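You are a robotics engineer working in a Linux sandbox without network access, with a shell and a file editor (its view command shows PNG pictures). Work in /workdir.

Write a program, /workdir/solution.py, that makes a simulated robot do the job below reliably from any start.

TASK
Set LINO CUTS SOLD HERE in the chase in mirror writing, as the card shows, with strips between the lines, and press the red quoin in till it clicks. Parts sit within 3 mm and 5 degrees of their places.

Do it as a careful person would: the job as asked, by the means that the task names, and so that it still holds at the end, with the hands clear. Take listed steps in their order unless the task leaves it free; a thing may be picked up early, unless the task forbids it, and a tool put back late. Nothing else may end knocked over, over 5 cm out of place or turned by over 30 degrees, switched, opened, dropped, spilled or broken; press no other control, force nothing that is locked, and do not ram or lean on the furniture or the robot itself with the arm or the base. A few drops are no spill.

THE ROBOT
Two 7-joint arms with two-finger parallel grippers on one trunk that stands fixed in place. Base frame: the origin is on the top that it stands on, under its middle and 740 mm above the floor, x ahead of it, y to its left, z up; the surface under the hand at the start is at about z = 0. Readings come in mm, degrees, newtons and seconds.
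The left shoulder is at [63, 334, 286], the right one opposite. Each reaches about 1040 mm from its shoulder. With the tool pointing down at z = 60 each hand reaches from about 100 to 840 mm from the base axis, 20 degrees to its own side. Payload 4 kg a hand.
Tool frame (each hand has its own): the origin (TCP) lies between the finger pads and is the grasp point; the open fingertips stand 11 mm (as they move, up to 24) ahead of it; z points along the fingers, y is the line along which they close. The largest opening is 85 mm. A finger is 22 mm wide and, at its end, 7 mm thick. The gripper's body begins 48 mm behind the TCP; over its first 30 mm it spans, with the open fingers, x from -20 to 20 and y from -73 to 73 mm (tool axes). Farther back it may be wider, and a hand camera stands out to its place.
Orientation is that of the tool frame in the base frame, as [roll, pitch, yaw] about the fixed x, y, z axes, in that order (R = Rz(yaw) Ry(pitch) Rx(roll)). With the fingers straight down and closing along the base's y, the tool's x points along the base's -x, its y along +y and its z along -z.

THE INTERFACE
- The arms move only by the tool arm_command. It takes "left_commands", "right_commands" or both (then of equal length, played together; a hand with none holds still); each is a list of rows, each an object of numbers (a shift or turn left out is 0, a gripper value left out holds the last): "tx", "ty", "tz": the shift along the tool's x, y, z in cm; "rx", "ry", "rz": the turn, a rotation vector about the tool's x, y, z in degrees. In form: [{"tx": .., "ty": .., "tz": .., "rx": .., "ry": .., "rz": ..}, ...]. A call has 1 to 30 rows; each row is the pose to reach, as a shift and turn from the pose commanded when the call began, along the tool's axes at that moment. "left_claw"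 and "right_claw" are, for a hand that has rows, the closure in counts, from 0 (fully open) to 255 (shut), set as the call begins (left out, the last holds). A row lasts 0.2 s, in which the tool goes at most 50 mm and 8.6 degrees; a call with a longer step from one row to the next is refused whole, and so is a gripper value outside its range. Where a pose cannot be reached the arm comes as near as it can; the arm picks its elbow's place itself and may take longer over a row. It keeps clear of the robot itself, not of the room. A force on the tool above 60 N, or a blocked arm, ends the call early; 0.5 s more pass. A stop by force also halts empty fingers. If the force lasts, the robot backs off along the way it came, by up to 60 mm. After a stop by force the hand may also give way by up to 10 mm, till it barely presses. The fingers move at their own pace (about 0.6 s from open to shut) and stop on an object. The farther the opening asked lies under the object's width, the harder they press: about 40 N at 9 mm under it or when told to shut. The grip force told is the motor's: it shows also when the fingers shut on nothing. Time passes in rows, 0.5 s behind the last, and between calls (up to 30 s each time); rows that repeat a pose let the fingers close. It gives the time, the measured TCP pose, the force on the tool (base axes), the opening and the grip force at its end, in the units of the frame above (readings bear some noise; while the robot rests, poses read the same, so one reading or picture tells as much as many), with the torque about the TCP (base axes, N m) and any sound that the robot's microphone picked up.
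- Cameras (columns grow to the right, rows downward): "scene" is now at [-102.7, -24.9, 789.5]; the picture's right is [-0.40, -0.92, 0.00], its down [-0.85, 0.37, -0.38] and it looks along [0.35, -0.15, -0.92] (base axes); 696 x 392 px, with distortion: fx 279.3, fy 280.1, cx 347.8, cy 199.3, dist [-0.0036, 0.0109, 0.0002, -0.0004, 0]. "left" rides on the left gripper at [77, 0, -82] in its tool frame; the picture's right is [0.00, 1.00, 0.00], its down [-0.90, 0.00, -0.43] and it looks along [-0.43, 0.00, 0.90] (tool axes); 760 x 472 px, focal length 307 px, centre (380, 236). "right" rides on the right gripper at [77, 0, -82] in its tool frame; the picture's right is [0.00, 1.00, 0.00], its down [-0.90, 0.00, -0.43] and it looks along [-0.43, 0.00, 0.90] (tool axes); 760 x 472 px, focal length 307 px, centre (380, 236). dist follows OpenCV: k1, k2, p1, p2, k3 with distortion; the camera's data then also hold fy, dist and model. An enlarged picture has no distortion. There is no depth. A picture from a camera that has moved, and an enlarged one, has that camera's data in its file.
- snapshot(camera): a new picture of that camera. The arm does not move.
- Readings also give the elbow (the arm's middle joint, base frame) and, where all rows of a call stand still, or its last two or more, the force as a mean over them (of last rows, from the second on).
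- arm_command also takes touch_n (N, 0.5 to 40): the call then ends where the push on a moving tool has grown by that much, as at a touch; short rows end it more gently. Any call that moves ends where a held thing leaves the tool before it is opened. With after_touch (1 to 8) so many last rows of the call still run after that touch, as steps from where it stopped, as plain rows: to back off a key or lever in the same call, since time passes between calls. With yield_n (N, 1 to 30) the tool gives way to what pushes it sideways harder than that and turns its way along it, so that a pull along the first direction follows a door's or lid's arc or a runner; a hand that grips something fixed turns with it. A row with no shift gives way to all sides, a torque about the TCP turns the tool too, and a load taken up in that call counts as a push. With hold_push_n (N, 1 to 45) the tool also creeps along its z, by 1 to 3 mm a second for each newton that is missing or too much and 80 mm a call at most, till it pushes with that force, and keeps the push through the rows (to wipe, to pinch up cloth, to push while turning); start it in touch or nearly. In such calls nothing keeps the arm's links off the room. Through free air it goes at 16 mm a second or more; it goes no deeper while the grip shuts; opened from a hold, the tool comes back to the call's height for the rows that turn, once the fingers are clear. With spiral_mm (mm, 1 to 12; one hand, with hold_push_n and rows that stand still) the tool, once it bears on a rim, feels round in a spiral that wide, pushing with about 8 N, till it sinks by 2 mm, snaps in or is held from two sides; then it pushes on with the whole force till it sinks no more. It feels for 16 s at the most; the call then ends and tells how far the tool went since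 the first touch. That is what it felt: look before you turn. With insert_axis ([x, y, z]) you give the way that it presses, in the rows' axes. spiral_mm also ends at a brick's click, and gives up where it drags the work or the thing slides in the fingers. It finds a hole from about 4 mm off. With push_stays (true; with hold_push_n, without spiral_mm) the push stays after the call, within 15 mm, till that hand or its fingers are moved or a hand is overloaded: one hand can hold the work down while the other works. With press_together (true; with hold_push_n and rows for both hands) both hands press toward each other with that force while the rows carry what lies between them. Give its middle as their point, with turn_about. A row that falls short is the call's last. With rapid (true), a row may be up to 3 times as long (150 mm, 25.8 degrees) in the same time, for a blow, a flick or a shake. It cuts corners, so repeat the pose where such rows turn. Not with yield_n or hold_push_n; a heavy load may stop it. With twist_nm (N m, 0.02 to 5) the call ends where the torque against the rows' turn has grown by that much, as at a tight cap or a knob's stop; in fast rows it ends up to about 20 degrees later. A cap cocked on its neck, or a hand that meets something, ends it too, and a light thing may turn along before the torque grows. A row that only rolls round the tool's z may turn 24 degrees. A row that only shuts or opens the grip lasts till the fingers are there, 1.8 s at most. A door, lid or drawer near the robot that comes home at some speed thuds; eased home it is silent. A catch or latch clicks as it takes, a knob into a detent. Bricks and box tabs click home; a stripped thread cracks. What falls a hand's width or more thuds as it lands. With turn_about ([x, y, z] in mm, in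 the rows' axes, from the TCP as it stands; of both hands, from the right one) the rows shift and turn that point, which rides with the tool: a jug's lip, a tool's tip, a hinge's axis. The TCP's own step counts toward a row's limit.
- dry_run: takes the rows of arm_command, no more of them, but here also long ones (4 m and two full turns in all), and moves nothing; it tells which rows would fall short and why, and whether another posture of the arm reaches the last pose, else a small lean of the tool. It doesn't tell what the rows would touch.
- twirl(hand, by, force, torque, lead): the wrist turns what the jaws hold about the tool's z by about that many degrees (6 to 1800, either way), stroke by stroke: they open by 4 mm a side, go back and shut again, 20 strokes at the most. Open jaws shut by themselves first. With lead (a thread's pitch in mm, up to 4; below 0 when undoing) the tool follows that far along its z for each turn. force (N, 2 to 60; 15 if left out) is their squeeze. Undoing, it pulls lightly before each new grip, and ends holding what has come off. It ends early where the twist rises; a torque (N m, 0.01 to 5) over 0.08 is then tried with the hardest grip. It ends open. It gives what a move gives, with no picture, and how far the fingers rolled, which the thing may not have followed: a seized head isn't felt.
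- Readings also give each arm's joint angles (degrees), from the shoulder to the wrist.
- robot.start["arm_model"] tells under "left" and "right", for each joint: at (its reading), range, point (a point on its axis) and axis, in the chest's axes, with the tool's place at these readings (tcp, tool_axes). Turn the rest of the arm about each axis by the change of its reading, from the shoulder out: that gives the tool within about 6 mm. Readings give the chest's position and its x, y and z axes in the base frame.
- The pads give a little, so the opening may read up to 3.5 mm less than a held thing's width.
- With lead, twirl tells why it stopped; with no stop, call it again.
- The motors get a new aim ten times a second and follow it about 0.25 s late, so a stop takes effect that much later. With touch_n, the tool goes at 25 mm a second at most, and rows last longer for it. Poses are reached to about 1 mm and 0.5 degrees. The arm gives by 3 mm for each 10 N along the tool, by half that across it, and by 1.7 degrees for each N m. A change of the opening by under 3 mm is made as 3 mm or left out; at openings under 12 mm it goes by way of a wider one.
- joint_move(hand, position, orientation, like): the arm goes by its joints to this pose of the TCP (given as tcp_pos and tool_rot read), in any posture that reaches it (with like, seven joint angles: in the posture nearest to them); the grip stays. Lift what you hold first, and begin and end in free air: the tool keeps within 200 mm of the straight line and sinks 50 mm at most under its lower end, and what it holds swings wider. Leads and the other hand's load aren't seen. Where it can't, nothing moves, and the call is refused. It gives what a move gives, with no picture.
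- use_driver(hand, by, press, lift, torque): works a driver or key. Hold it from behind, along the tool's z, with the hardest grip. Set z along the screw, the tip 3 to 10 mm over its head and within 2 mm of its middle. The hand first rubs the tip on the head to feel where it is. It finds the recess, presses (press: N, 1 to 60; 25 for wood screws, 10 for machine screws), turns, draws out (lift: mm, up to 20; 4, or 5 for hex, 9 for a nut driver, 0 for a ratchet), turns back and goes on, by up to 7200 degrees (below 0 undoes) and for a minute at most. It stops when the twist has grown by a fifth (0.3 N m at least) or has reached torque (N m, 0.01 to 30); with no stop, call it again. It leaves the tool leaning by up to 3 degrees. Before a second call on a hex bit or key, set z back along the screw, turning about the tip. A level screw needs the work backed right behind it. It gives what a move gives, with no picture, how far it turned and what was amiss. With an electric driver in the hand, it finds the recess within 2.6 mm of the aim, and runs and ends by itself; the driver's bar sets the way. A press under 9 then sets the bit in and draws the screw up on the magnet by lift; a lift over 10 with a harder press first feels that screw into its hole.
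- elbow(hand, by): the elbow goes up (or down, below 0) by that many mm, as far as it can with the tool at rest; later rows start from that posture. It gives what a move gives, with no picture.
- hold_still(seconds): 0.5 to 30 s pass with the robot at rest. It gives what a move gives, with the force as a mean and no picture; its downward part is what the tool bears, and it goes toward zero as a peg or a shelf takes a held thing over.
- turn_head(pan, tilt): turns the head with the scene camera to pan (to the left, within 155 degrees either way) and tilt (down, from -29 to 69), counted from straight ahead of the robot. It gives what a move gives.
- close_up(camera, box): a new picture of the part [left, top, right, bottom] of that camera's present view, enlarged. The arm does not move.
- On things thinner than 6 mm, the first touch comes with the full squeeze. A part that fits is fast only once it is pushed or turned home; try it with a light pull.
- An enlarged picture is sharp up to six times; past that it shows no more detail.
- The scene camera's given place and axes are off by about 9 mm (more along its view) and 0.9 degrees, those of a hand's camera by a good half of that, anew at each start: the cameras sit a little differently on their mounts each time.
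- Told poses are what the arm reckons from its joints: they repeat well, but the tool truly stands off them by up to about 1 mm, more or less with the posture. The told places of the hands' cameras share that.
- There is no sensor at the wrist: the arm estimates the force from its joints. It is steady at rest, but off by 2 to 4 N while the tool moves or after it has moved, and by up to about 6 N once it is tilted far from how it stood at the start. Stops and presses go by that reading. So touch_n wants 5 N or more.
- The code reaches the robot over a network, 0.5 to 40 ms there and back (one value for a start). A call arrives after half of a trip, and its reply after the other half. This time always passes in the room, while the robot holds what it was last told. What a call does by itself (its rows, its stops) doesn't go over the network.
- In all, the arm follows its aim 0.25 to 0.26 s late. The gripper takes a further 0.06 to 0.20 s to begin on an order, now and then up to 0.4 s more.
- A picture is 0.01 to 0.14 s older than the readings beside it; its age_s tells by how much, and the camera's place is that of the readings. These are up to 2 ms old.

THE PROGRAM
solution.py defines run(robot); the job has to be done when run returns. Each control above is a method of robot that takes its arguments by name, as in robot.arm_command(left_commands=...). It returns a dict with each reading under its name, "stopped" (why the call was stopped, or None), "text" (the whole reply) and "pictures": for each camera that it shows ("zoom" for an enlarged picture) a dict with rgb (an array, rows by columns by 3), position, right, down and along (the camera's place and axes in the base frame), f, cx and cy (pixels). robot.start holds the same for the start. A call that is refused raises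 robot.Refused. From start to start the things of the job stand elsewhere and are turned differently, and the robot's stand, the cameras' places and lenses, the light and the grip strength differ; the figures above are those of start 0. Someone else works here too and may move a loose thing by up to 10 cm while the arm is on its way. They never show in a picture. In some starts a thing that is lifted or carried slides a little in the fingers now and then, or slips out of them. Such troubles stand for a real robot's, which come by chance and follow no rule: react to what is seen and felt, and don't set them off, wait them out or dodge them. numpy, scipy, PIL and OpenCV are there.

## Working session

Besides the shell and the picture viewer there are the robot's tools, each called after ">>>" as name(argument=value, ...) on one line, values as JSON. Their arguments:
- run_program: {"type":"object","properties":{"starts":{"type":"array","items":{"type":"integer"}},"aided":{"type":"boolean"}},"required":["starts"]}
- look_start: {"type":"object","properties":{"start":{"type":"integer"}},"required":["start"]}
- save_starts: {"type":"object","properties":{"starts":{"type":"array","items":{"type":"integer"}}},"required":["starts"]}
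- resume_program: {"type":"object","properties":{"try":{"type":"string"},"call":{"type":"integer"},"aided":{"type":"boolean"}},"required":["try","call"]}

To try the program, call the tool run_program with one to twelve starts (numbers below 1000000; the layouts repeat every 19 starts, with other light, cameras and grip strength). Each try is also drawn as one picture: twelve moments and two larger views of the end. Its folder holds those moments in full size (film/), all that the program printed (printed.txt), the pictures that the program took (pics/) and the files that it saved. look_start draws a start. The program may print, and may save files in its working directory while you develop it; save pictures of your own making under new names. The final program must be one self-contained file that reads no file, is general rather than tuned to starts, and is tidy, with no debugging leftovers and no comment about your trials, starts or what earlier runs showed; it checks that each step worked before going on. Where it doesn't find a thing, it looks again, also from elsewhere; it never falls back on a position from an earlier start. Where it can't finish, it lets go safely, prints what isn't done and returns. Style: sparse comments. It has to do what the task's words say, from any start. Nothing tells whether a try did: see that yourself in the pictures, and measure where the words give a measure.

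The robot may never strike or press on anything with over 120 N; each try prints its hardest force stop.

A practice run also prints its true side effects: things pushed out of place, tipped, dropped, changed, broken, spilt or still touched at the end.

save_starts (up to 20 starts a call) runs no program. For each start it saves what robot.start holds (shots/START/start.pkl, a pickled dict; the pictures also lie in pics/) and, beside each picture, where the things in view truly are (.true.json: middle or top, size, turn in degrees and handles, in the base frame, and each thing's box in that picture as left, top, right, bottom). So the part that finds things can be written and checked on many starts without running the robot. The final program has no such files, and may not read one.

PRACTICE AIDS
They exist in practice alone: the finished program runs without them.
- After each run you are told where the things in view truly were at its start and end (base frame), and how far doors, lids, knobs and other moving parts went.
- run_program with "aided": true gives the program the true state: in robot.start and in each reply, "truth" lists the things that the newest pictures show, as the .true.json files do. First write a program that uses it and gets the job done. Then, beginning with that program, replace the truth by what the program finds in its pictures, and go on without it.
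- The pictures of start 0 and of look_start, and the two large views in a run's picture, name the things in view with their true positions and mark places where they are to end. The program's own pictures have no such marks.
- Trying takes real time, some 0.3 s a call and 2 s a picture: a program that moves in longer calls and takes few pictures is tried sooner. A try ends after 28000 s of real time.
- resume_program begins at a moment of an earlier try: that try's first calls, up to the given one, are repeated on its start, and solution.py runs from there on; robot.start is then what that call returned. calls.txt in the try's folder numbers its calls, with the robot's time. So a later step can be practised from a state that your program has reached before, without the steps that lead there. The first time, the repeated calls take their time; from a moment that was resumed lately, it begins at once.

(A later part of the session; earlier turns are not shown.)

```bash
cd /workdir; cat dev/src/c_room.py dev/src/d_arm.py
```

```text
# ---------------------------------------------------------------- reach and room

SHOULDER = dict(left=np.array([60, 330, 285.8]), right=np.array([60, -330, 285.8]))
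UPPER, FORE, WRIST, LIMITS = 420.8, 314.4, 309.5, 8
CAMERA, GAZE = np.array([77.0, 0, -82]), np.array([-0.31, 0, 0.95])


def state_of(pose):
    """Place, yaw and lean of a tool pose: the numbers in which ways are planned."""
    lean = unit(np.cross([0, 0, -1], pose[:3, 2])) * np.degrees(np.arccos(np.clip(-pose[2, 2], -1, 1)))
    return np.r_[pose[:3, 3], yaw_of(twist(np.r_[0, 0, 0, -lean]) @ pose @ DOWN), lean[:2]]


def poses_of(states):
    poses = np.tile(np.eye(4), (len(states), 1, 1))
    lean = Rotation.from_rotvec(states[:, [4, 5, 3]] * [1, 1, 0], degrees=True)
    poses[:, :3, :3] = (lean * Rotation.from_rotvec(states[:, 3:4] * [0, 0, 1], degrees=True)).as_matrix()
    poses[:, :3, 3] = states[:, :3]
    return poses @ DOWN


def between(start, end, step, turn=7.5):
    """Tool poses from one state to another, gentle at both ends."""
    change = end - start
    count = max(np.linalg.norm(change[:3]) / step, (abs(change[3]) + np.linalg.norm(change[4:])) / turn)
    ticks = np.arange(int(np.ceil(count + 1)))
    shares = np.cumsum(np.minimum(1, np.minimum(ticks + 1, ticks[::-1] + 1) / 2))
    return poses_of(start + change * (shares / shares[-1])[:, None])


def posture(side, poses):
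    """With the elbow up: the elbow's places, the arm's bearings, the last joint, and how far each limit is."""
    reach = poses[:, :3, 3] - WRIST * poses[:, :3, 2] - SHOULDER[side]
    length = np.linalg.norm(reach, axis=1)
    bearing = np.arctan2(reach[:, 1], reach[:, 0])
    lift = np.arccos(reach[:, 2] / length) - np.arccos(
        np.clip((UPPER ** 2 + length ** 2 - FORE ** 2) / (2 * UPPER * length), -1, 1))
    bend = np.arccos(np.clip((length ** 2 - UPPER ** 2 - FORE ** 2) / (2 * UPPER * FORE), -1, 1))
    elbow = SHOULDER[side] + UPPER * Rotation.from_euler("ZY", np.c_[bearing, lift]).apply([0, 0, 1])
    forearm = Rotation.from_euler("ZY", np.c_[bearing, lift + bend]).as_matrix()
    wrist = forearm.transpose(0, 2, 1) @ poses[:, :3, :3] * [-1, -1, 1]
    roll, pitch, last, bearing = np.degrees([np.arctan2(wrist[:, 1, 2], wrist[:, 0, 2]), np.arccos(wrist[:, 2, 2].clip(-1, 1)),
                                             np.arctan2(wrist[:, 2, 1], -wrist[:, 2, 0]), bearing])
    angles = np.c_[pitch - 10, 110 - pitch, 110 - abs(roll), 165 - abs(last), 150 - abs(bearing)]
    return elbow, bearing, last, np.c_[length - 251, 727 - length, np.hypot(*reach.T[:2]) - 200, 3 * angles]


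def hand_shape(gap):
    """The hand as balls in the tool's frame: rows of x, y, z and radius."""
    half, tip = gap / 2, fingertip(gap)
    finger = [(x, half + y, tip - z, 0) for x in (-11, 0, 11) for y, z in ((0, 0), (7, 0), (14, 13), (14, 25))]
    one_side = np.array(finger + [(0, half + 12, tip - 42, 17), (0, 30 + half / 2, -48, 24), (85, 42, -95, 24)])
    middle = [(85, 0, -95, 24), (50, 0, -125, 35), (0, 0, -68, 32)] + [(0, 0, -z, 47) for z in range(115, 320, 48)]
    return np.vstack([one_side, one_side * [1, -1, 1, 1], middle])


def arm_shape(side, poses, elbows, hand):
    """Middles and radii of the balls that make up the arm at each pose."""
    wrists = poses[:, :3, 3] - WRIST * poses[:, :3, 2]
    links = [elbows + share * (end - elbows) for end, shares in ((wrists, (0, 0.25, 0.5, 0.75)), (SHOULDER[side], (0.2, 0.4, 0.6)))
             for share in shares]
    middles = hand[:, :3] @ poses[:, :3, :3].transpose(0, 2, 1) + poses[:, None, :3, 3]
    return np.concatenate([middles, np.stack(links, axis=1)], axis=1), np.r_[hand[:, 3], [58] * len(links)]


class Room:
    """What is known of the things on and around the table."""

    def __init__(self):
        self.chase = self.wall = self.outline = None
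        self.boards, self.loose, self.done, self.doubt, self.locked = {}, [], [], 35.0, False

    def listen(self, reply):
        """A snap tells that the quoin has gone home, a pop that it has come loose again."""
        for sound in re.findall("snap|click|pop", str(reply.get("heard"))):
            self.locked = sound != "pop"

    def set_parts(self):
        return [Part(slot.kind, self.chase @ slot.pose) for slot in self.done]

    def parts(self):
        return self.loose + self.set_parts()

    def strays(self):
        return [part for part in self.loose if on_chase(self.chase, part.middle())]

    def lies_level(self, part):
        """Whether a part stands upright, on the table or wholly on the chase's bed."""
        outline = apply(relative(self.chase, part.pose), corners(SIZE[part.kind]))[:, :2]
        in_chase = part.pose[2, 3] < BED + 1 and (abs(outline) < np.add(INNER, 1.5)).all()
        return part.stands_on_table() or in_chase and not part.turns_needed()

    def off_wall(self, point):
        return -relative(self.wall, frame(*point))[1, 3]

    def floors(self, point):
        """Heights on which a part may lie at this point."""
        return (BED, RIM, BED + FACE) if on_chase(self.chase, point) else (0,)

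    def filled_to(self):
        return min([slot.y - SIZE[slot.kind][1] / 2 for slot in self.done], default=INNER[1])

    def shunned(self):
        """The air over the chase and over the set type, where nothing should fall."""
        shapes = [(self.chase, np.multiply(OUTER, 2))] + [(part.pose, SIZE[part.kind]) for part in self.set_parts()]
        return [box(pose, *corners((*size[:2], 2000))[[0, -1]], 25) for pose, size in shapes]

    def boxes(self, beside=None):
        """Obstacles, leaving out the part or the chase that the hand is to work at."""
        found = [box(frame(), (-120, -40, 0), (50, 40, 900), 15)]
        found += [box(frame(*place[:2]), (-42, -42, 0), (42, 42, 330), 18) for place in SHOULDER.values()]
        # Higher up the wall gets more room, as the elbow's way is not known closely; then comes the shelf.
        found += [box(self.wall, (-3000, -depth, height), (3000, 1000, 3000), 12)
                  for depth, height in ((self.doubt, -1000), (65, 480), (SHELF_DEPTH, SHELF_HEIGHT))]
        found += board_boxes(self.boards, self.doubt)
        if "card" not in self.boards:
            # As long as the card has not been seen, all the place beside the sheet is kept for it.
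            found += [box(self.boards["sheet"] @ frame(roll=-LEAN), (200, -50, 0), (520, 130, BOARDS["card"][1]), self.doubt)]
        if beside is self.chase:
            parts = [part for part in self.loose if part not in self.strays()]
        else:
            parts = [part for part in self.parts() if part is not beside]
            found += [box(self.chase, (-OUTER[0], -OUTER[1], 0), (*OUTER, BED), 1.5),
                      box(self.chase, (-38, OUTER[1], 0), (38, HANDLE, RIM), 2.5)]
            for pose in (self.chase, self.chase @ frame(yaw=180)):
                found += [box(pose, (INNER[0], -OUTER[1], 0), (*OUTER, RIM), 2),
                          box(pose, (-OUTER[0], INNER[1], 0), (*OUTER, RIM), 2)]
        return found + [box(part.pose, *corners(size)[[0, -1]], 2.5) for part in parts for size in part.solids()]


def clearances(side, poses, hand, obstacles):
    """For each pose, how far it keeps from each limit of the arm and each obstacle; below 0 is too near."""
    poses = np.asarray(poses)
    elbows, _, _, limits = posture(side, poses)
    middles, radii = arm_shape(side, poses, elbows, hand)
    gaps = [(box_distance(apply(inverse, middles), low, high) - radii).min(1) - margin
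            for inverse, low, high, margin in obstacles]
    return np.c_[limits, np.array(gaps).T, (middles[..., 2] - 1.2 * radii).min(1) - 1]


# ---------------------------------------------------------------- arms

class Camera:
    def __init__(self, robot, name, room, arm=None):
        self.robot, self.name, self.room, self.arm = robot, name, room, arm
        self.fix, self.gains, self.wide, self.mount = np.zeros(6), None, None, None

    def view(self, reply, name):
        self.room.listen(reply)
        picture, gains = reply["pictures"][name], 1 if self.gains is None else self.gains
        if not self.arm:
            return View(picture, self.fix, gains, self.room.boards)
        view = View(dict(picture, position=apply(self.arm.tool, CAMERA)), self.fix, gains, self.room.boards)
        view.hide_fingers(self.arm.tool, self.arm.gap)
        return view

    def carrier(self):
        return self.arm.tool if self.arm else frame()

    def look(self):
        reply = self.robot.snapshot(camera=self.name)
        gains = white_balance(reply["pictures"][self.name]["rgb"])
        self.gains = self.gains if gains is None else gains
        self.wide = self.view(reply, self.name)
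        self.mount = relative(self.carrier(), self.wide.told)
        return self.wide

    def enlarge(self, point, zoom):
        """A close-up of what lies around a point."""
        size = np.array(self.wide.rgb.shape[1::-1])
        half = size / np.clip(zoom, 1, 6) / 2
        middle = np.clip(self.wide.project(point, self.carrier() @ self.mount @ twist(self.fix)), half, size - half)
        bounds = [int(round(value)) for value in np.r_[middle - half, middle + half]]
        return self.view(self.robot.close_up(camera=self.name, box=bounds), "zoom")


class Arm:
    def __init__(self, robot, side, room):
        self.robot, self.side, self.room = robot, side, room
        self.camera = Camera(robot, side, room, self)
        self.other = self.held = self.seen = None
        self.parked, self.calibrated, self.width, self.trail = False, False, 0.0, []
        self.read(robot.start)
        self.aim, self.at_rest = self.tool, self.bulk()

    def read(self, reply):
        def reading(name):
            return np.array(reply[f"{self.side}_{name}"], float)

        self.room.listen(reply)
        self.tool = frame(*reading("tcp_pos"), *reading("tool_rot")[::-1])
        self.gap, self.force, self.elbow = float(reading("finger_gap")), reading("contact_force"), reading("elbow")
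        self.joints = reading("joint angles")
        self.last_joint = self.joints[6] * (1 if self.side == "left" else -1)

    def rows(self, poses):
        return [dict(zip(("tx", "ty", "tz", "rx", "ry", "rz"), (untwist(relative(self.aim, pose)) / [10, 10, 10, 1, 1, 1]).tolist()))
                for pose in poses]

    def follow(self, poses, opening=None, **options):
        """Moves through the poses, a row each; the reply, whose 'stopped' tells of a touch."""
        if opening is not None:
            options[f"{self.side}_claw"] = int(round(np.interp(opening, (0, 11.2, 22, 32, 52, 85.2), (255, 220, 190, 160, 100, 0))))
        self.parked = False
        for batch in np.array_split(np.array(poses), (len(poses) + 20) // 21):
            reply = self.robot.arm_command(**{f"{self.side}_commands": self.rows(batch)}, **options)
            self.read(reply)
            if self.held and self.gap < self.width - 4:
                kind, self.held, self.aim = self.held.kind, None, self.tool
                raise Trouble(f"the {kind} slipped out of the fingers")
            lag = untwist(relative(batch[-1], self.tool))
            if reply["stopped"] or "hold_push_n" in options or np.linalg.norm(lag[:3]) > 6 or np.linalg.norm(lag[3:]) > 3:
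                self.aim = self.tool
                return dict(reply, stopped=reply["stopped"] or "hold_push_n" not in options and "fell short")
            # The commanded pose is never told, so it is tracked and drawn toward the readings in free air.
            self.aim = batch[-1] @ twist(lag * (0 if "touch_n" in options else 0.25))
        return reply

    def line(self, goals, step, start=None):
        """Poses along straight lines through the goals."""
        poses, state = [], state_of(self.aim if start is None else start)
        for goal in goals:
            end = state_of(goal)
            end[3] = state[3] + wrap(end[3] - state[3])
            poses, state = poses + list(between(state, end, step, min(7.5, step))), end
        return poses

    def grip(self, opening):
        self.follow([self.aim] * 3, opening)
        self.width = self.gap

    def tips_at(self, point):
        """The pose, turned as now, that has the lowest corner of the shut fingertips at the point's height."""
        shift = point - apply(self.aim, (0, 0, fingertip(0))) + (0, 0, 11 * abs(self.aim[2, 0]))
        return frame(*shift) @ self.aim

    def let_go(self, wider):
        self.held = None
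        self.grip(self.gap + wider)

    def rise(self, height=55.0, opening=None):
        """Lifts the hand straight up until the fingers and what they hold are this high."""
        lowest = apply(self.aim, self.shape()[self.shape()[:, 3] == 0, :3])[:, 2].min()
        if lowest < height - 1:
            self.follow(self.line([frame(z=height - lowest) @ self.aim], 12), opening)

    def see_held(self):
        """Measures how the part sits in the fingers: once it is gripped, and then how far it has slid down."""
        held, edges = self.held, part_edges(self.held.kind)
        view = self.camera.enlarge(apply(self.tool @ held.pose, (0, 0, 8)), 3.5 if held.kind in WIDTH else 1.6)
        if self.seen is None:
            pose, share = fit_part(view, held.kind, self.tool @ held.pose, (3, 2, 1, 0.6))
        else:
            fits = [view.fit(edges, frame(z=-slide) @ view.pose @ self.seen, (0.7, 0.6), (0.05, 0.2, 1, 0, 0.3, 0.3))
                    for slide in range(8)]
            pose, share = fits[np.argmax([share - 0.01 * slide for slide, (_, share) in enumerate(fits)])]
        if share < 0.48:
            raise Trouble(f"the {held.kind} does not sit well in the fingers")
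        self.seen, held.pose = relative(view.pose, pose), relative(self.tool, pose)

    def shape(self, opening=None):
        hand, held = hand_shape(self.gap if opening is None else opening), self.held
        if held:
            points = np.vstack([corners(SIZE[held.kind]) * (share, 1, 1) for share in (1, 0.35)])
            hand = np.vstack([hand, np.c_[apply(held.pose, points), np.zeros(len(points))]])
        return hand

    def bulk(self):
        """The arm as it stands, as obstacles for the other one."""
        middles, radii = arm_shape(self.side, self.tool[None], self.elbow[None], self.shape())
        return [box(frame(*middle), 0, 0, radius + 25) for middle, radius in zip(middles[0], radii) if radius > 30]

    def obstacles(self, beside=None):
        return self.room.boxes(beside) + self.other.at_rest

    def room_at(self, poses, hand=None, beside=None):
        """For each pose, the least distance from the arm's limits and the least from any obstacle."""
        gaps = clearances(self.side, poses, self.shape() if hand is None else hand, self.obstacles(beside))
        return gaps[:, :LIMITS].min(1), gaps[:, LIMITS:].min(1)

    def detours(self, start, end):
        """Stops to try on a way: round the shoulder, round the chase, back the way the hand came, and at random."""
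        hub = SHOULDER[self.side][:2] @ (1, 1j)
        ends = np.array([start[:2], end[:2]]) @ (1, 1j) - hub
        middle = hub + abs(ends).mean() * np.exp(1j * np.angle(ends).mean())
        yield np.r_[middle.real, middle.imag, (start + end)[2:] / 2]
        if self.held:
            places = apply(self.room.chase, list(product((-105, 0, 105), (self.room.filled_to() - 50, -150, 180), [0])))[:, :2]
            legs = np.linalg.norm(places[:, None] - [start[:2], end[:2]], axis=2)
            for index in np.argsort(legs.sum(1)):
                yield np.r_[places[index], (start + legs[index, 0] / legs[index].sum() * (end - start))[2:]]
        yield from (start + shift for shift in self.trail)
        random = np.random.default_rng(0)
        for spread in np.linspace(0.2, 2, 500):
            offset = spread * random.normal(size=6) * [90, 90, 60 * spread, 35, 10, 10]
            offset[2] = abs(offset[2])
            yield start + random.uniform(-0.2, 1.2, 3).clip(0, 1)[[0, 0, 0, 1, 2, 2]] * (end - start) + offset

    def route(self, goal, opening, shunned=()):
        """The states at the corners of a free way to the goal that carries nothing over what is shunned; or None."""
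        start, end = state_of(self.aim), state_of(goal)
        _, bearings, lasts, _ = posture(self.side, np.array([self.aim, goal]))
        turn = bearings[1] - bearings[0] - lasts[1] + self.last_joint + wrap(lasts[0] - self.last_joint)
        end[3] = start[3] + turn + wrap(end[3] - start[3] - turn)
        hand, obstacles = self.shape(max(self.gap, opening or 0)), self.obstacles()

        def gaps(poses):
            aside = [box_distance(apply(inverse, poses[:, :3, 3]), low, high) - margin for inverse, low, high, margin in shunned]
            return np.column_stack([clearances(self.side, poses, hand, obstacles), *aside])

        allowed = np.minimum(gaps(np.array([self.aim, goal])).min(0), 0) - 1

        def free(poses):
            return (gaps(poses) >= allowed).all()

        def extend(ways, stop):
            nearest = sorted(ways[1:], key=lambda way: np.linalg.norm(way[-1] - stop))[:2]
            return next((way + [stop] for way in ways[:1] + nearest if free(between(way[-1], stop, 22))), None)

        if free(between(start, end, 22)):
            return [start, end]
        trees = [[start]], [[end]]
        for stop in self.detours(start, end):
            if free(poses_of(stop[None])):
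                ways = [extend(tree, stop) for tree in trees]
                if all(ways):
                    return ways[0] + ways[1][-2::-1]
                for tree, way in zip(trees, ways):
                    tree += [way] if way else []
        return None

    def travel(self, goal, opening=None):
        stops = self.held and self.route(goal, opening, self.room.shunned()) or self.route(goal, opening)
        if stops is None:
            raise Blocked(f"the {self.side} hand finds no free way")
        self.trail = [stop - stops[-1] for stop in stops[-2::-1]]
        poses = np.vstack([between(a, b, 35) for a, b in zip(stops, stops[1:])] + [[goal]])
        # The elbow wanders as the hand moves, so it is put back up: the more often, the nearer the wall.
        rows = int(np.interp(self.room.off_wall(SHOULDER[self.side]), (150, 350, 550), (3, 6, 20)))
        for batch in np.array_split(poses, (len(poses) + rows - 1) // rows):
            self.raise_elbow(30 + 2 * rows)
            stopped = self.follow(batch, opening)["stopped"]
            if stopped:
                raise Blocked(f"the {self.side} hand was stopped on its way: {stopped}")
        self.raise_elbow(30 + 2 * rows)

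    def raise_elbow(self, leeway):
        if np.linalg.norm(posture(self.side, self.tool[None])[0][0] - self.elbow) > leeway:
            self.read(self.robot.elbow(hand=self.side, by=300))
        swing, lift, spin = self.joints[:3]
        # An upright upper arm may have spun about itself, which would later run it into its stop.
        if abs(spin) > 80 and abs(lift) < 30 and self.tool[2, 3] > 130:
            angles = Rotation.from_matrix(self.aim[:3, :3]).as_euler("xyz", degrees=True)
            like = [swing - spin, lift * np.cos(np.radians(spin)), 0, *self.joints[3:]]
            with suppress(self.robot.Refused):
                self.read(self.robot.joint_move(hand=self.side, position=self.aim[:3, 3].tolist(),
                                                orientation=angles.tolist(), like=[float(angle) for angle in like]))

    def get_clear(self):
        """Shifts the hand, without turning it, the shortest way to where the whole arm has room."""
        shifts = np.array(sorted(product(range(-180, 181, 30), repeat=3), key=np.linalg.norm))
        ways = state_of(self.aim) + np.c_[shifts, 0 * shifts][:, None] * np.linspace(0, 1, 5)[:, None]
        gaps = clearances(self.side, poses_of(ways.reshape(-1, 6)), self.shape(), self.obstacles())
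        lack = np.minimum(gaps.reshape(len(shifts), 5, -1), 0)
        steady = (np.diff(lack, axis=1) > -0.5).all((1, 2))
        best = np.where(steady, lack[:, -1].sum(1), -np.inf).argmax()
        if best and self.follow(between(ways[best, 0], ways[best, -1], 20))["stopped"]:
            raise Blocked(f"the {self.side} arm is hemmed in")

    def travel_to_best(self, goals, costs, opening=None):
        """Goes to the cheapest of the goals that it can get to; whether there was one."""
        reach, room = self.room_at(goals, self.shape(opening))
        costs = np.asarray(costs) + 30 * ramp(-reach, -40, 0) + 30 * ramp(-room, -20, 0)
        for index in [index for index in np.argsort(costs) if min(reach[index], room[index]) > 0][:5]:
            try:
                self.travel(goals[index], opening)
                return True
            except Blocked:
                self.rise()
        return False

    def face(self, point, distance, yaw=None):
        """Brings the hand's camera to look down at a point."""
        goals, costs = [], []
        yaw = state_of(self.aim)[3] if yaw is None else yaw
        for turn, pitch, more in product(range(-180, 180, 15), (15, 0, -15, -30, 30), (0, 60, 140)):
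            pose = frame(yaw=yaw + turn, pitch=pitch) @ DOWN
            pose[:3, 3] = point - apply(pose, CAMERA + GAZE * (distance + more))
            if pose[2, 3] > 80:
                goals.append(pose)
                costs.append(0.6 * abs(turn) + abs(pitch - 10) + more / 3)
        return self.travel_to_best(goals, costs, 85)

    def park(self):
        """Raises the hand and swings it out of the way of the other arm and of the scene camera."""
        if self.parked:
            return
        self.rise()
        outward = 1 if self.side == "left" else -1
        goals, costs = [], []
        perches = ((400, 380, 0), (290, 400, 0), (290, 470, 0), (750, 470, -40), (880, 470, -60))
        for bearing, turn, (radius, height, pitch) in product(range(75, -40, -5), (0, -90, 90, 180), perches):
            swing = frame(*SHOULDER[self.side][:2], height, outward * bearing)
            goals.append(swing @ frame(x=radius, pitch=pitch) @ frame(yaw=180 + turn) @ DOWN)
            spin = abs(wrap(state_of(goals[-1])[3] - state_of(self.aim)[3]))
            costs.append(-3 * bearing + (height + abs(radius - 400) / 2 + spin) / 10)
        if not self.travel_to_best(goals, costs):
            raise Blocked(f"the {self.side} arm cannot get out of the way")
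        self.parked, self.at_rest = True, self.bulk()
```

```bash
cd /workdir; sed -n 68,150p dev/src/b_vision.py; cat dev/src/e_plan.py
```

```text
    def share(self, colour, points):
        """How much of a colour these points show; none if most of them are hidden."""
        seen = self.shows(points)
        return colours(sample(self.rgb, self.project(points)))[colour][seen].mean() if seen.mean() > 0.3 else 0.0

    def grain(self, point):
        """Millimetres to a pixel at this point."""
        return max((point - self.pose[:3, 3]) @ self.pose[:3, 2], 1) / self.focal[0]

    def from_above(self, centre, cells, step, with_boards=True):
        """Colour masks of the level plane through `centre`; rows run along y, columns along x."""
        ticks = [np.arange(-n, n + 1) * step for n in np.broadcast_to(cells, 2)]
        x, y = np.meshgrid(*ticks)
        points = np.dstack([x, y, 0 * x]) + centre
        pixels = self.project(points)
        soft = cv2.GaussianBlur(self.rgb, (0, 0), float(np.clip(0.35 * step / self.grain(centre), 0.5, 4)))
        seen = sample(self.clear, pixels) * (with_boards or self.off_boards(points))
        masks = {name: mask * seen for name, mask in colours(sample(soft, pixels)).items()}
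        return dict(masks, seen=seen, points=points)

    def edge_points(self, edges, pose, reach):
        """Looks for the model's edges within `reach`: model points, their pixels, normals, share found."""
        normals = np.c_[edges[:, 2:4], np.zeros(len(edges))]
        eye = relative(pose, self.pose)[:2, 3]
        facing = ((eye - edges[:, :2]) * edges[:, 2:4]).sum(1) > 0
        model = np.c_[edges[:, :2], np.where(facing, edges[:, 4], edges[:, 5])]
        usable = np.isfinite(model[:, 2])
        model, normals, mix = model[usable], normals[usable], edges[usable, 6:]
        pixels = self.project(apply(pose, model))
        tangent = unit(self.project(apply(pose, model + np.cross(normals, [0, 0, 1]))) - pixels)
        across = tangent[:, ::-1] * [1, -1]
        scale = ((self.project(apply(pose, model + normals)) - pixels) * across).sum(1)
        across, span = across * np.sign(scale)[:, None], np.maximum(abs(scale) * reach, 1.5)
        steps = np.arange(-2 * int(span.max(initial=0).clip(0, 60)) - 10, 0) / 2
        steps = np.r_[steps, 0, -steps[::-1]]
        line = pixels[:, None] + steps[:, None] * across[:, None]
        within = abs(steps) <= span[:, None]
        visible = ((sample(self.clear, line) > 0.99) | ~within).all(1)
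        profile = sum(sample(self.rgb, line + k * tangent[:, None]) for k in (-1.5, -0.5, 0.5, 1.5)) / 4
        slope = gaussian_filter1d(np.einsum("nsc,nc->ns", profile, mix), 2.2, axis=1, order=1)
        best, rows = np.where(within, slope, -np.inf).argmax(1), np.arange(len(model))
        before, peak, after = (slope[rows, np.clip(best + k, 0, len(steps) - 1)] for k in (-1, 0, 1))
        found = visible & (peak >= before) & (peak >= after) & (peak > 0.7)
        offset = steps[best] + 0.25 * (before - after) / np.minimum(before - 2 * peak + after, -1e-6)
        return model[found], (pixels + offset[:, None] * across)[found], across[found], visible

    def fit(self, edges, pose, reaches, freedom=(50, 50, 0, 0, 0, 30)):
        """Moves the pose so that the edges lie on the picture's; gives it and the share that agree."""
        freedom, change = np.array(freedom, float), np.zeros(6)
        grain = self.grain(pose[:3, 3])
        noise = max(0.35, 0.08 / grain)
        for reach in reaches:
            model, pixels, across, visible = self.edge_points(edges, pose @ twist(change), reach)
            if len(model) < 15:
                return pose, 0.0

            def misfit(vector):
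                return ((self.project(apply(pose @ twist(vector), model)) - pixels) * across).sum(1)

            for spread in np.maximum(np.array([1, 0.5, 0.25, 0.1]) * reach / grain, 2 * noise):
                errors = misfit(change)
                jacobian = np.column_stack([(misfit(change + 0.01 * axis) - errors) / 0.01 for axis in np.eye(6)])
                weights = 0.1 / noise ** 2 / (1 + (errors / spread) ** 2) ** 2
                stiffness = 1 / np.maximum(freedom, 1e-5) ** 2
                normal = jacobian.T @ (weights[:, None] * jacobian) + np.diag(stiffness)
                change = change - np.linalg.solve(normal, jacobian.T @ (weights * errors) + stiffness * change)
        agree = (abs(misfit(change)) < max(0.9, 0.45 / grain)).sum()
        return pose @ twist(change), agree / max(visible.sum(), 0.4 * len(visible))


def fit_part(view, kind, pose, reaches):
    """Like View.fit; the top and the foot of a long part's end look alike, so both readings are tried."""
    pose, share = view.fit(part_edges(kind), pose, reaches)
    if kind in WIDTH:
        return pose, share
    fits = [view.fit(part_edges(kind), pose @ frame(x=shift), (1.2, reaches[-1])) for shift in (0, -1.6, 1.6, -3.2, 3.2)]
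    return max(fits, key=lambda fit: fit[1])


def stencil(kind, x, y):
    """What the colour masks should show over a thing: (mask's name, values, where they count)."""
    def within(half_x, half_y):


# ---------------------------------------------------------------- what goes where, and how it is held

HOVER, PRESS, MOST_LEAN, NO_WAY = 42.0, 0.7, 62.0, 1000


class Slot:
    """A part's place in the chase, with all before it pushed up to the head and the right side."""

    def __init__(self, kind, x, y, ends_line=False):
        self.kind, self.x, self.y, self.ends_line = kind, x, y, ends_line
        self.pose, self.setback = frame(x, y, BED), 19.0 if kind == "strip" else 0.0

    def way_in(self):
        """Poses of the part in the chase: it comes down with room to spare and slides up to its neighbours."""
        x, y = self.x, self.y - self.setback
        if self.kind in WIDTH and not self.ends_line:
            return [frame(x - 3, y - 3, 30), frame(x - 3, y - 3, BED + 1), frame(x + PRESS, y + PRESS, BED + 1), frame(x, y, BED)]
        if self.kind in WIDTH:
            level = RIM + 2.5
            return [frame(x - 3, y - 2.5, 30), frame(x - 3, y - 2.5, level), frame(x + PRESS, y - 2.5, level),
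                    frame(x + PRESS / 2, y - 2.5, BED + 1), frame(x + PRESS / 2, y + PRESS, BED + 1), frame(x, y, BED)]
        if self.kind == "quoin":
            level = RIM + 2.5
            return [frame(x, y - 3, 32), frame(x, y - 3, level), frame(x, y + 1 + PRESS, level), frame(x, y, level),
                    frame(x, y, BED + 4)]
        return [frame(x - 2.5, y, 32), frame(x - 2.5, y, RIM + 4), frame(x - 2.5, y, RIM, pitch=4.5),
                frame(x + PRESS / 2, y, RIM, pitch=4.5), frame(x + PRESS / 2, y, RIM - 5), frame(x, y, BED)]


def layout():
    slots, y = [], INNER[1]
    for line in LINES:
        if slots:
            slots.append(Slot("strip", INNER[0] - 50, y - 8))
            y -= 16
        x = INNER[0]
        for index, letter in enumerate(line, 1):
            slots.append(Slot(letter, x - WIDTH[letter] / 2, y - 15, index == len(line)))
            x -= WIDTH[letter]
        y -= 30
    return slots + [Slot("quoin", 0, (y - INNER[1]) / 2)]


class Grip:
    """A way to hold a part: the tool's pose in the part's frame, the width held and the opening before."""

    def __init__(self, part, tips, width, spare, cost):
        self.part, self.width, self.opening, self.cost = part, width, width + 2 * spare, cost
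        self.pose = tips @ DOWN @ frame(z=-fingertip(width))

    def tools(self, pose):
        return [frame(z=height) @ pose @ self.pose for height in (0, HOVER / 2, HOVER)]


def setting_grips(part, lean):
    """Grips that keep the fingers above the rim and off the letter beside."""
    kind, grips = part.kind, []
    for flip, yaw, pitch, spare in product((0, 180) if kind in SYMMETRIC else (0,), (0, 180), {lean, -lean}, (12, 8, 5)):
        slope = np.sin(np.radians(pitch))
        if kind in WIDTH:
            x, z, width = min(0, WIDTH[kind] / 2 - 13.5 - 8 * max(slope, 0)), RIM - BED + 1 + 11 * abs(slope), 30
        else:
            x, z, width = (0, 4 + 5 * abs(slope), 16) if kind == "strip" else (0, KNOB[2] - 7, KNOB[1])
        tips = frame(yaw=flip) @ frame(x, 0, z, pitch=pitch) @ frame(yaw=yaw)
        grips.append((flip, Grip(part, tips, width, spare, 12 - spare)))
    return grips


def fetching_grips(part):
    """Any grip that will do to shift an upright part, leaning if need be."""
    kind, grips = part.kind, []
    length, depth, height = KNOB if kind == "quoin" else SIZE[kind]
    sides = [(0, depth), (180, depth)] + [(90, length), (270, length)] * (kind in WIDTH)
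    skews = (0, -14, 14) if kind in WIDTH else (0,)
    shifts = (0, -25, 25) if kind == "strip" else (0,)
    for (yaw, width), skew, x, pitch, roll, spare in product(sides, skews, shifts, range(-60, 61, 10), (0, -10, 10), (12, 7)):
        low = 11 * abs(np.sin(np.radians(pitch))) + (width / 2 + spare + 7) * abs(np.sin(np.radians(roll)))
        z = max(height - (11 if part.stands_on_table() else 6), low + 2)
        cost = abs(pitch) + 3 * abs(roll) + 2 * abs(skew) + abs(x) / 2 + 2 * (12 - spare)
        if z < height - 4:
            grips.append(Grip(part, frame(x, 0, z, yaw + skew, pitch, roll), width, spare, cost))
    return grips


def turning_grips(part):
    """Grips on a tipped part, from above or leaning far enough to turn it over."""
    kind, grips = part.kind, []
    length, depth, height = part.solids()[-1]
    axes = [(frame(), depth), (frame(yaw=90), length), (frame(roll=90), height)]
    backs = dict(quoin=(0,), strip=(3,)).get(kind, (0, 4))
    for (axis, width), pitch, flip, back, spare in product(axes, range(-180, 180, 15), (0, 180), backs, (12, 7)):
        tips = frame(z=height / 2) @ axis @ frame(pitch=pitch) @ frame(z=back, yaw=flip)
        if kind == "quoin" and width == length:
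            if abs(pitch) > 90:
                continue
            tips = frame(z=11 * abs(tips[2, 0])) @ tips
        placed = part.pose @ tips
        if width < 60 and abs(placed[2, 1]) < 0.5 and slant(placed) < MOST_LEAN:
            grips.append(Grip(part, tips, width, spare, slant(placed) / 2 + 40 * placed[2, 0] + 2 * (12 - spare) + 3 * back))
    return grips


def landings(grip):
    """The stances in which this grip can lay its part down, no more tipped than it is now."""
    part = grip.part
    # A strip is too long to be held by its ends: it is tilted until it rolls over when let go.
    options = stances(part.kind) + [frame(z=7) @ stance("strip", roll=40)] * (part.kind == "strip" and part.turns_needed())
    return [Part(part.kind, option) for option in options
            if slant(option @ grip.pose @ DOWN) < MOST_LEAN and slant(option) < slant(part.pose) + 45]


def settled(kind, pose):
    """The part once it has been let go at this pose."""
    return Part(kind, pose if slant(pose) > 45 else frame(*pose[:2, 3], 0, yaw_of(pose)))


def strain(arm, grips, poses, beside, opening=None):
    """How hard it is to be at these parts' poses with these grips; infinite where the arm cannot."""
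    result = np.zeros(len(grips))
    openings = np.array([grip.opening if opening is None else grip.width + opening for grip in grips])
    for value in np.unique(openings):
        chosen = np.flatnonzero(openings == value)
        tools = np.array([grips[index].tools(poses[index]) for index in chosen])
        reach, room = (gap.reshape(len(chosen), -1).min(1) for gap in arm.room_at(tools.reshape(-1, 4, 4), hand_shape(value), beside))
        result[chosen] = np.where(np.minimum(reach, room) > 0, 25 * ramp(-reach, -60, 0) + 10 * ramp(-room, -3, 0), np.inf)
    return result
```

```bash
cd /workdir; cat dev/src/f_job.py
```

```text
# ---------------------------------------------------------------- the job

class Job:
    def __init__(self, robot):
        self.robot, self.room = robot, Room()
        self.left, self.right = self.arms = [Arm(robot, side, self.room) for side in ("left", "right")]
        self.left.other, self.right.other = self.right, self.left
        self.scene, self.active = Camera(robot, "scene", self.room), self.left
        self.slots, self.unclear, self.failed, self.searches = layout(), [], [], 0

    # -- finding things

    def see_board(self, camera, view, name):
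        pose, score = find_board(view, name)
        if name == "card" and 0.2 < score < 0.75:
            pose, score = find_board(camera.enlarge(apply(pose, (0, 60, 100)), view.grain(pose[:3, 3]) / 1.2), name)
        if score > 0.45:
            self.room.boards[name] = pose

    def map_room(self):
        room, view = self.room, self.scene.look()
        for name in BOARDS:
            self.see_board(self.scene, view, name)
        if room.boards:
            room.wall, room.outline = find_wall(view, room.boards), table_outline(view)
        return view

    def get_bearings(self):
        room = self.room
        for pan, tilt in ((0, 62), (-30, 55), (30, 55), (0, 45)):
            self.robot.turn_head(pan=pan, tilt=tilt)
            view = self.map_room()
            room.chase = find_chase(view) if room.chase is None else room.chase
            if room.chase is not None and "sheet" in room.boards:
                break
        else:
            raise Trouble("the chase and the instruction sheet were not both found")
        for arm in self.arms:
            arm.get_clear()
            arm.at_rest = arm.bulk()
        for arm in self.arms:
            arm.park()
        self.map_room()
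        for arm in self.arms:
            if room.off_wall(SHOULDER[arm.side]) > 250:
                self.calibrate_hand(arm)
        if not any(arm.calibrated for arm in self.arms):
            raise Trouble("neither hand's camera gets a steady view of the chase")
        self.clear_hands()
        view = self.scene.enlarge(room.chase[:3, 3], 1.6)
        seen = find_chase(view, room.chase)
        if seen is not None:
            self.scene.fix = calibrate([view], [seen], room.chase)[0]
            self.map_room()
        self.find_card()

    def find_card(self):
        sheet = self.room.boards["sheet"]
        for arm, x in product(self.arms[::-1], (330, 220)):
            if "card" not in self.room.boards:
                self.use(arm)
                if arm.face(apply(sheet, (x, -20, 60)), 420, yaw_of(sheet) + 90):
                    self.see_board(arm.camera, arm.camera.look(), "card")

    def calibrate_hand(self, arm):
        """Finds how the hand's camera truly sits, from views of the empty chase from all sides."""
        self.use(arm)
        for _ in range(2):
            offset = self.room.chase[:3, 3] - SHOULDER[arm.side]
            outward, views, seen = np.degrees(np.arctan2(offset[1], offset[0])), [], []
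            for turn, distance in ((50, 260), (120, 190), (180, 310), (240, 190), (310, 240)):
                if arm.face(self.room.chase[:3, 3], distance, outward + turn):
                    view = arm.camera.look()
                    chase = find_chase(view, self.room.chase)
                    if chase is not None:
                        views.append(view), seen.append(chase)
                        self.room.chase = chase
            if len(views) >= 3:
                fix, chase, misfit = calibrate(views, seen)
                if misfit < 0.6:
                    arm.camera.fix, arm.calibrated, self.room.chase = fix, True, chase
                    return
            self.find_chase_again()
            self.use(arm)

    def find_chase_again(self):
        self.clear_hands()
        chase = find_chase(self.scene.look(), None, self.room.filled_to())
        self.room.chase = self.room.chase if chase is None else chase

    def on_table(self, point):
        return cv2.pointPolygonTest(self.room.outline, (float(point[0]), float(point[1])), True) > 8

    def accounted(self, name, point):
        """Whether a spot of colour belongs to a known part; a strip's fringe may pass for wood."""
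        return (any(colour_of(part.kind) == name and part.distance(point) < 11 for part in self.room.parts())
                or any(part.stands_on_table() and part.distance(point) < 5 for part in self.room.loose))

    def refresh(self, view):
        """Finds anew the known parts that a view shows from near by; those that it found."""
        room = self.room
        room.loose = [part for part in room.loose if view.from_above(part.middle(), 2, 2.5)["table"].mean() < 0.6]
        return [part for part in room.loose if view.grain(part.middle()) < 1.1 and view.shows(part.middle())[0]
                and find_again(view, part, room.floors(part.middle()))]

    def identify_stray(self, view, name, point):
        """The missing part that lies at a spot, tipped over or on the chase; or None."""
        room, kinds = self.room, [kind for kind in self.missing() if colour_of(kind) == name]
        if not 0 < len(kinds) < 3:
            return None
        quoin = Part("quoin", room.chase @ self.slots[-1].pose)
        if name == "quoin" and quoin.distance(point) < 11:
            return quoin if len(self.remaining()) == 1 and sits_at(view, name, quoin.pose) else None
        _, share, pose, kind = best_lying(view, kinds, point, room.floors(point))
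        return Part(kind, pose) if share > 0.4 else None

    def look_around(self, camera):
        """Brings the list of loose parts up to date with all that a camera shows."""
        room, view = self.room, camera.look()
        self.refresh(view)
        closes, doubtful = [], []
        for name, point in spots(view, (room.outline.min(0), room.outline.max(0)), room.chase):
            wanted = self.on_table(point) and (name != "quoin" or name in self.missing())
            if not wanted or view.grain(point) > (2 if camera.arm else 4.5) or self.accounted(name, point):
                continue
            ring = point + (35 if name == "wood" else 70) * np.array([(1, 0, 0), (-1, 0, 0), (0, 1, 0), (0, -1, 0)])
            close = next((close for close in closes if close.shows(ring).all()), None)
            if close is None:
                close = camera.enlarge(point, view.grain(point) / 0.7)
                closes.append(close)
            part = None if on_chase(room.chase, point) else identify(close, name, point)
            if part:
                room.loose = [other for other in room.loose if apart(other.pose, part.pose) > 14] + [part]
            doubtful.append((name, point, close))
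        self.unclear = []
        for name, point, close in doubtful:
            if not self.accounted(name, point):
                part = self.identify_stray(close, name, point)
                room.loose += [part] if part else []
                self.unclear += [] if part else [point]

    def missing(self):
        known = Counter(part.kind for part in self.room.loose + self.room.done)
        return list(Counter(slot.kind for slot in self.slots) - known)

    def face(self, point, distance):
        """The arm that has brought its camera over a point, or None."""
        for arm in sorted(self.arms, key=lambda arm: abs(np.linalg.norm(point - SHOULDER[arm.side]) - 500)
                          + 400 * (not arm.calibrated) + 80 * (arm is not self.active)):
            self.use(arm)
            if arm.face(point, distance):
                return arm
        return None

    def search(self):
        """Looks for the missing parts, first with the scene camera and then with the hands."""
        room = self.room
        self.clear_hands()
        self.look_around(self.scene)
        if not self.missing():
            return
        bare, points = table_map(self.scene.look())
        hidden = [point for point in points[::8, ::8][cv2.blur(bare.astype(np.float32), (9, 9))[::8, ::8] < 0.3]
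                  if self.on_table(point) and room.off_wall(point) > 150]
        places = self.unclear + sorted(hidden, key=lambda point: np.linalg.norm(point - room.chase[:3, 3]))
        while places:
            arm = self.face(places[0], 260)
            if arm:
                self.look_around(arm.camera)
                if not self.missing():
                    return
            places = [point for point in places if np.linalg.norm(point - places[0]) > 110]
        self.searches += 1
        if self.searches > 1:
            raise Lost(f"no {self.missing()[0]} was found")
        room.loose = []

    # -- handling parts

    def use(self, arm):
        arm.other.park()
        self.active = arm

    def clear_hands(self):
        self.active.park()
        self.active.other.park()

    def slot_plans(self, part, slot):
        """(cost, arm, grip, flip) for each way to hold a part in its slot, leaning only if the slot needs it."""
        for lean in (0, 6, 12, 18):
            flips, grips = zip(*setting_grips(part, lean))
            goals = [self.room.chase @ frame(slot.x, slot.y - slot.setback, BED, flip) for flip in flips]
            plans = [(cost + grip.cost + 12 * (arm is not self.active), arm, grip, flip) for arm in self.arms if arm.calibrated
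                     for cost, grip, flip in zip(strain(arm, grips, goals, self.room.chase, 6), grips, flips) if np.isfinite(cost)]
            if plans:
                return plans
        raise Lost(f"no hand reaches the place of the {slot.kind}")

    def setting_plans(self, part, slot):
        """Those of the slot's plans with which the part can be taken from where it lies."""
        plans = []
        for arm, group in groupby(self.slot_plans(part, slot) if self.room.lies_level(part) else [], lambda plan: plan[1]):
            costs, _, grips, flips = zip(*group)
            costs += strain(arm, grips, [part.pose] * len(grips), part) + [self.penalty(arm, grip) for grip in grips]
            plans += [plan for plan in zip(costs, [arm] * len(grips), grips, flips) if np.isfinite(plan[0])]
        return plans

    def fetching_plans(self, part, turns):
        """(cost, arm, grip, stance) for each way to take a part and lay it down so that it needs so many more turns."""
        grips, plans = turning_grips(part) if part.turns_needed() else fetching_grips(part), []
        for arm in self.arms:
            for cost, grip in zip(strain(arm, grips, [part.pose] * len(grips), part), grips):
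                if np.isfinite(cost):
                    cost += grip.cost + self.penalty(arm, grip) + 150 * (not arm.calibrated)
                    plans += [(cost + slant(lying.pose @ grip.pose @ DOWN) / 2, arm, grip, lying.pose)
                              for lying in landings(grip) if lying.turns_needed() == turns]
        return plans

    def penalty(self, arm, grip):
        """Grips like those that have failed on a part are tried last."""
        tool = grip.part.pose @ grip.pose
        return sum(60 for side, pose in self.failed if side == arm.side and apart(pose, tool) < 25
                   and np.linalg.norm(untwist(relative(pose, tool))[3:]) < 15)

    def free_places(self, kind):
        """Bare places on the table with room for such a part, those near the chase first."""
        bare, points = table_map(self.scene.look())
        room, needed = cv2.distanceTransform(bare, cv2.DIST_L2, 5)[::5, ::5] * 5, 50 if kind in WIDTH else 75
        places = [point for point in points[::5, ::5][room > needed]
                  if all(part.distance(point) > needed for part in self.room.loose)]
        return sorted(places, key=lambda point: np.linalg.norm(point - self.room.chase[:3, 3]))[:200:2]

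    def prospects(self, part):
        """How hard it is to take the next step with a part that lies so."""
        slot = next((slot for slot in self.remaining() if slot.kind == part.kind), None)
        if part.turns_needed():
            plans = self.fetching_plans(part, part.turns_needed() - 1)
        else:
            plans = self.setting_plans(part, slot) if slot else [[0]]
        return min((plan[0] for plan in plans), default=np.inf)

    def resting_places(self, arm, grip, lying, places):
        """(cost, pose) for some poses on the table to which this grip can bring its part."""
        poses = [frame(*place, yaw) @ lying for place in places for yaw in range(0, 360, 30)]
        costs = strain(arm, [grip] * len(poses), poses, grip.part) + np.arange(len(poses)) // 12
        found = []
        for index in [index for index in np.argsort(costs) if np.isfinite(costs[index])][:120:2]:
            found.append((costs[index] + min(self.prospects(settled(grip.part.kind, poses[index])), NO_WAY), poses[index]))
            if sum(cost < NO_WAY for cost, _ in found) > 7:
                break
        return found

    def fetch(self, parts):
        """Tries to stand one of the parts up, or to shift it to where an arm can go on with it; whether there is a way."""
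        self.clear_hands()
        places = self.free_places(parts[0].kind)
        for turns in range(3):
            plans = [plan for part in parts for plan in self.fetching_plans(part, turns)]
            for _, arm, grip, lying in sorted(plans, key=lambda plan: plan[0])[:12]:
                found = [(cost, pose) for cost, pose in self.resting_places(arm, grip, lying, places) if cost < NO_WAY]
                if found:
                    if self.approach(arm, grip):
                        self.pick(arm, grip)
                        self.put_down(arm, found)
                    return True
        return False

    def bring_near(self, parts):
        """Fetches one of the parts; if all are hemmed in, goes nearer to the boards or shifts a neighbour."""
        room = self.room
        if self.fetch(parts):
            return
        neighbours = [other for other in room.loose if other not in parts
                      and any(apart(other.pose, part.pose) < 90 for part in parts)]
        if any(self.fetch([other]) for other in neighbours):
            return
        if room.doubt < 2:
            raise Lost(f"no hand can get at the {parts[0].kind}")
        room.doubt -= 4.5

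    def approach(self, arm, grip):
        """Brings the open hand over a part and looks; whether the grip can be made as planned."""
        part, planned = grip.part, grip.part.pose
        self.use(arm)
        self.failed.append((arm.side, planned @ grip.pose))
        arm.travel(grip.tools(planned)[-1], grip.opening)
        if part not in self.refresh(arm.camera.look()):
            self.room.loose = [other for other in self.room.loose if other is not part]
            self.look_around(arm.camera)
            return False
        self.failed.pop()
        shift, turn = np.linalg.norm(untwist(relative(planned, part.pose)).reshape(2, 3), axis=1)
        if shift > 20 or turn > 10:
            return False
        return min(gap.min() for gap in arm.room_at(grip.tools(part.pose), hand_shape(grip.opening), part)) > -1

    def pick(self, arm, grip):
        part = grip.part
        low, _, high = grip.tools(part.pose)
        self.failed.append((arm.side, low))
        self.room.loose.remove(part)
        arm.follow(arm.line([frame(z=-HOVER / 3) @ high], 12))
        if arm.follow(arm.line([low], 4.5), touch_n=8)["stopped"]:
            raise Trouble(f"the fingers met something on their way down to the {part.kind}")
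        arm.grip(max(grip.width - 12, 0))
        if not -5 < arm.gap - grip.width < 8:
            arm.let_go(grip.opening - arm.gap)
            raise Trouble(f"the fingers did not close squarely on the {part.kind}")
        arm.held, arm.seen = Part(part.kind, relative(arm.tool, part.pose)), None
        self.failed.pop()

    def put_down(self, arm, places):
        held = arm.held
        arm.rise(HOVER)
        goals = [frame(z=HOVER) @ pose @ np.linalg.inv(held.pose) for _, pose in places]
        if not places or not arm.travel_to_best(goals, [cost for cost, _ in places]):
            raise Trouble(f"there is no way to put the {held.kind} down")
        low = frame(z=-HOVER) @ arm.aim
        arm.follow(arm.line([frame(z=12) @ low], 10))
        arm.follow(arm.line([low], 2), touch_n=6)
        self.room.loose.append(settled(held.kind, min((pose for _, pose in places), key=lambda pose: abs(pose - low @ held.pose).sum())))
        arm.let_go(12)
        arm.rise()

    def see_chase(self, view, slot):
        """Finds the chase anew, most truly at the slot."""
        edges = chase_edges(self.room.filled_to())
        rough, _ = view.fit(edges, self.room.chase, (6, 3))
        chase, share = view.fit(edges, rough, (2, 1.2), (5, 5, 0.3, 0.3, 0.3, 3))
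        if share < 0.5:
            raise Trouble("the chase is not where it was")
        self.room.chase = frame(*apply(chase, (slot.x, slot.y, RIM))[:2], 0, yaw_of(chase)) @ frame(-slot.x, -slot.y)
        return self.room.chase

    def place(self, arm, slot, flip):
        def tool(pose):
            return self.room.chase @ pose @ frame(yaw=flip) @ np.linalg.inv(arm.held.pose)

        arm.see_held()
        arm.rise(HOVER)
        arm.travel(tool(frame(slot.x - 3, slot.y - slot.setback - 3, HOVER)))
        self.see_chase(arm.camera.look(), slot)
        arm.see_held()
        first, *tools = [tool(pose) for pose in slot.way_in()]
        arm.follow(arm.line([first], 8))
        for force in (12, 18, 24):
            stopped = arm.follow(arm.line(tools, 2.5), touch_n=force)["stopped"]
            now, goal = (apply(pose, arm.held.pose[:3, 3]) for pose in (arm.tool, tools[-1]))
            if not stopped or now[2] < RIM - 7:
                arm.let_go(8)
                return arm.rise(HOVER)
            if now[2] > RIM - 1.2:
                break
            # It has entered but rubs; the hand has given way, and goes on down from there.
            tools = [frame(*(now - goal)[:2]) @ tools[-1]]
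        raise Trouble(f"the {slot.kind} met something on its way in")

    def push_strip(self, arm, slot, setback):
        """Slides the strip up to the line with the thin ends of the shut fingers, and draws them well back."""
        def tips(back, z=BED + 7):
            return arm.tips_at(apply(self.room.chase, (0, slot.y - 15 - back, z)))

        arm.follow(arm.line([tips(setback + 7, 34)], 6), 0)
        if not arm.follow(arm.line([tips(setback + 7), tips(6)], 4), touch_n=10)["stopped"]:
            arm.follow(arm.line([tips(-2)], 1), touch_n=8)
        away = frame(*-9 * self.room.chase[:3, 1]) @ arm.aim
        arm.follow(arm.line([away], 4) + [away] + arm.line([frame(z=HOVER) @ away], 10, away), touch_n=25)

    def press_quoin(self, arm, slot):
        """Presses on the quoin's knob with the shut fingers, harder each time, until it clicks and stays in."""
        top = arm.tips_at(apply(self.room.chase @ slot.pose, (0, 0, KNOB[2])))
        for _ in range(3):
            arm.follow(arm.line([frame(z=16) @ top], 6) + [frame(z=16) @ top] * 3, 0)
            arm.follow(arm.line([top], 1.5), touch_n=6)
            for force in (18, 27, 36, 45, 45):
                arm.follow([arm.aim] * 12, hold_push_n=force, insert_axis=(-arm.aim[2, :3]).tolist())
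                if self.room.locked:
                    break
            # The arm has given under the push, which is eased off slowly.
            arm.follow(arm.line([frame(z=force / 2 + 3) @ arm.aim], force / 30))
            arm.rise()
            if self.room.locked:
                return
        raise Trouble("the quoin does not click in")

    def misplaced(self, arm, slots):
        """The slots whose part is not seen in place, neither from here nor from two other sides."""
        for turn in (None, 60, -120):
            middle = apply(self.room.chase, np.mean([slot.pose[:3, 3] for slot in slots], axis=0))
            if turn is None or arm.face(middle, 210, state_of(arm.aim)[3] + turn):
                view = arm.camera.look()
                slots = [slot for slot in slots if not sits_at(view, slot.kind, self.see_chase(view, slot) @ slot.pose)]
            if not slots:
                break
        return slots

    def finish(self, arm, slot, setback):
        """Pushes a strip or the quoin home, and checks that the part sits in its place."""
        if slot.kind == "quoin":
            self.press_quoin(arm, slot)
        for _ in range(3 if slot.kind == "strip" else 1):
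            over = arm.aim
            if slot.kind == "strip":
                self.push_strip(arm, slot, setback)
            if not self.misplaced(arm, [slot]):
                return self.room.done.append(slot)
            arm.travel(frame(z=15) @ over)
        raise Trouble(f"the {slot.kind} does not sit in its place")

    def lies_ready(self, part, slot):
        """Whether a strip or the quoin lies in the chase so that it only has to be pushed home."""
        place = relative(self.room.chase @ slot.pose, part.pose)
        room_behind = slot.y + INNER[1] - 32 if slot.kind == "strip" else 4
        return (part.kind == slot.kind not in WIDTH and not part.turns_needed() and abs(place[1, 0]) < 0.15
                and abs(place[0, 3]) < 5 and -room_behind < place[1, 3] < 4 and place[2, 3] < 6)

    def advance(self, slot):
        """Sets the slot's part, or else takes a step toward it."""
        room = self.room
        if self.missing():
            return self.search()
        parts = room.strays()[:1] or [part for part in room.loose if part.kind == slot.kind]
        if self.lies_ready(parts[0], slot):
            _, arm, grip, flip = min(self.slot_plans(parts[0], slot), key=lambda plan: plan[0])
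            setback = max(slot.y - relative(room.chase, parts[0].pose)[1, 3], 0)
            self.use(arm)
            arm.travel(room.chase @ frame(slot.x, slot.y - setback, HOVER, flip) @ grip.pose)
            self.see_chase(arm.camera.look(), slot)
            room.loose.remove(parts[0])
            return self.finish(arm, slot, setback)
        plans = [plan for part in parts if part.kind == slot.kind for plan in self.setting_plans(part, slot)]
        if not plans:
            return self.bring_near(parts)
        _, arm, grip, flip = min(plans, key=lambda plan: plan[0])
        if self.approach(arm, grip):
            self.pick(arm, grip)
            self.place(arm, slot, flip)
            self.finish(arm, slot, slot.setback)

    def empty_hand(self):
        arm = self.active
        if arm.held:
            arm.rise(HOVER)
            now = Part(arm.held.kind, arm.tool @ arm.held.pose)
            grip = Grip(now, frame(), arm.width, 7, 0)
            grip.pose, places = np.linalg.inv(arm.held.pose), self.free_places(now.kind)
            self.put_down(arm, [place for lying in landings(grip) for place in self.resting_places(arm, grip, lying.pose, places)])
        arm.rise()

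    def take_stock(self):
        """After a mishap: empties the hand, and finds the chase, what is set in it and the loose parts anew."""
        room = self.room
        self.empty_hand()
        self.find_chase_again()
        self.look_around(self.scene)
        arm = self.face(room.chase[:3, 3], 240)
        if arm and arm.calibrated:
            latest = [slot for slot in room.done if slot.y < room.filled_to() + 20]
            wrong = self.misplaced(arm, latest) if latest else []
            room.done = [slot for slot in room.done if slot not in wrong]
            room.loose = [part for part in room.loose if part not in room.strays()]
            self.look_around(arm.camera)

    def inspect(self):
        """Looks the locked forme over and takes the hands away."""
        room = self.room
        arm = self.face(room.chase[:3, 3], 240) or self.active
        wrong = self.misplaced(arm, [slot for slot in self.slots if slot.kind != "strip"])
        self.clear_hands()
        if not room.locked:
            room.done.remove(self.slots[-1])
            raise Trouble("the quoin has come loose")
        if wrong:
            room.done = [slot for slot in room.done if slot not in wrong]
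            raise Lost("not every part is in its place")

    def remaining(self):
        return [slot for slot in self.slots if slot not in self.room.done]

    def work(self):
        tries, ready, shaken = Counter(), False, False
        while True:
            slot = next(iter(self.remaining()), None)
            tries[slot] += 1 if ready else 6
            if tries[slot] > 30:
                raise Lost("too many tries have failed")
            try:
                if not ready:
                    self.get_bearings()
                    tries.clear()
                elif shaken:
                    self.take_stock()
                elif slot:
                    self.room.doubt = 14.0 if tries[slot] == 1 else self.room.doubt
                    self.advance(slot)
                else:
                    return self.inspect()
                ready, shaken = True, False
            except Trouble as trouble:
                print(f"Trying again: {trouble}.")
                shaken = True

    def give_up(self):
        for step in (self.empty_hand, self.clear_hands):
            with suppress(Trouble, Lost, self.robot.Refused):
                if self.room.wall is not None and self.room.chase is not None:
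                    step()


def run(robot):
    job = Job(robot)
    try:
        job.work()
        print("Done: the lines are set and the quoin has clicked in.")
    except (Trouble, Lost, robot.Refused) as trouble:
        job.give_up()
        print(f"Not done: {trouble}. Not in place: {', '.join(slot.kind for slot in job.remaining()) or 'nothing'}.")
```

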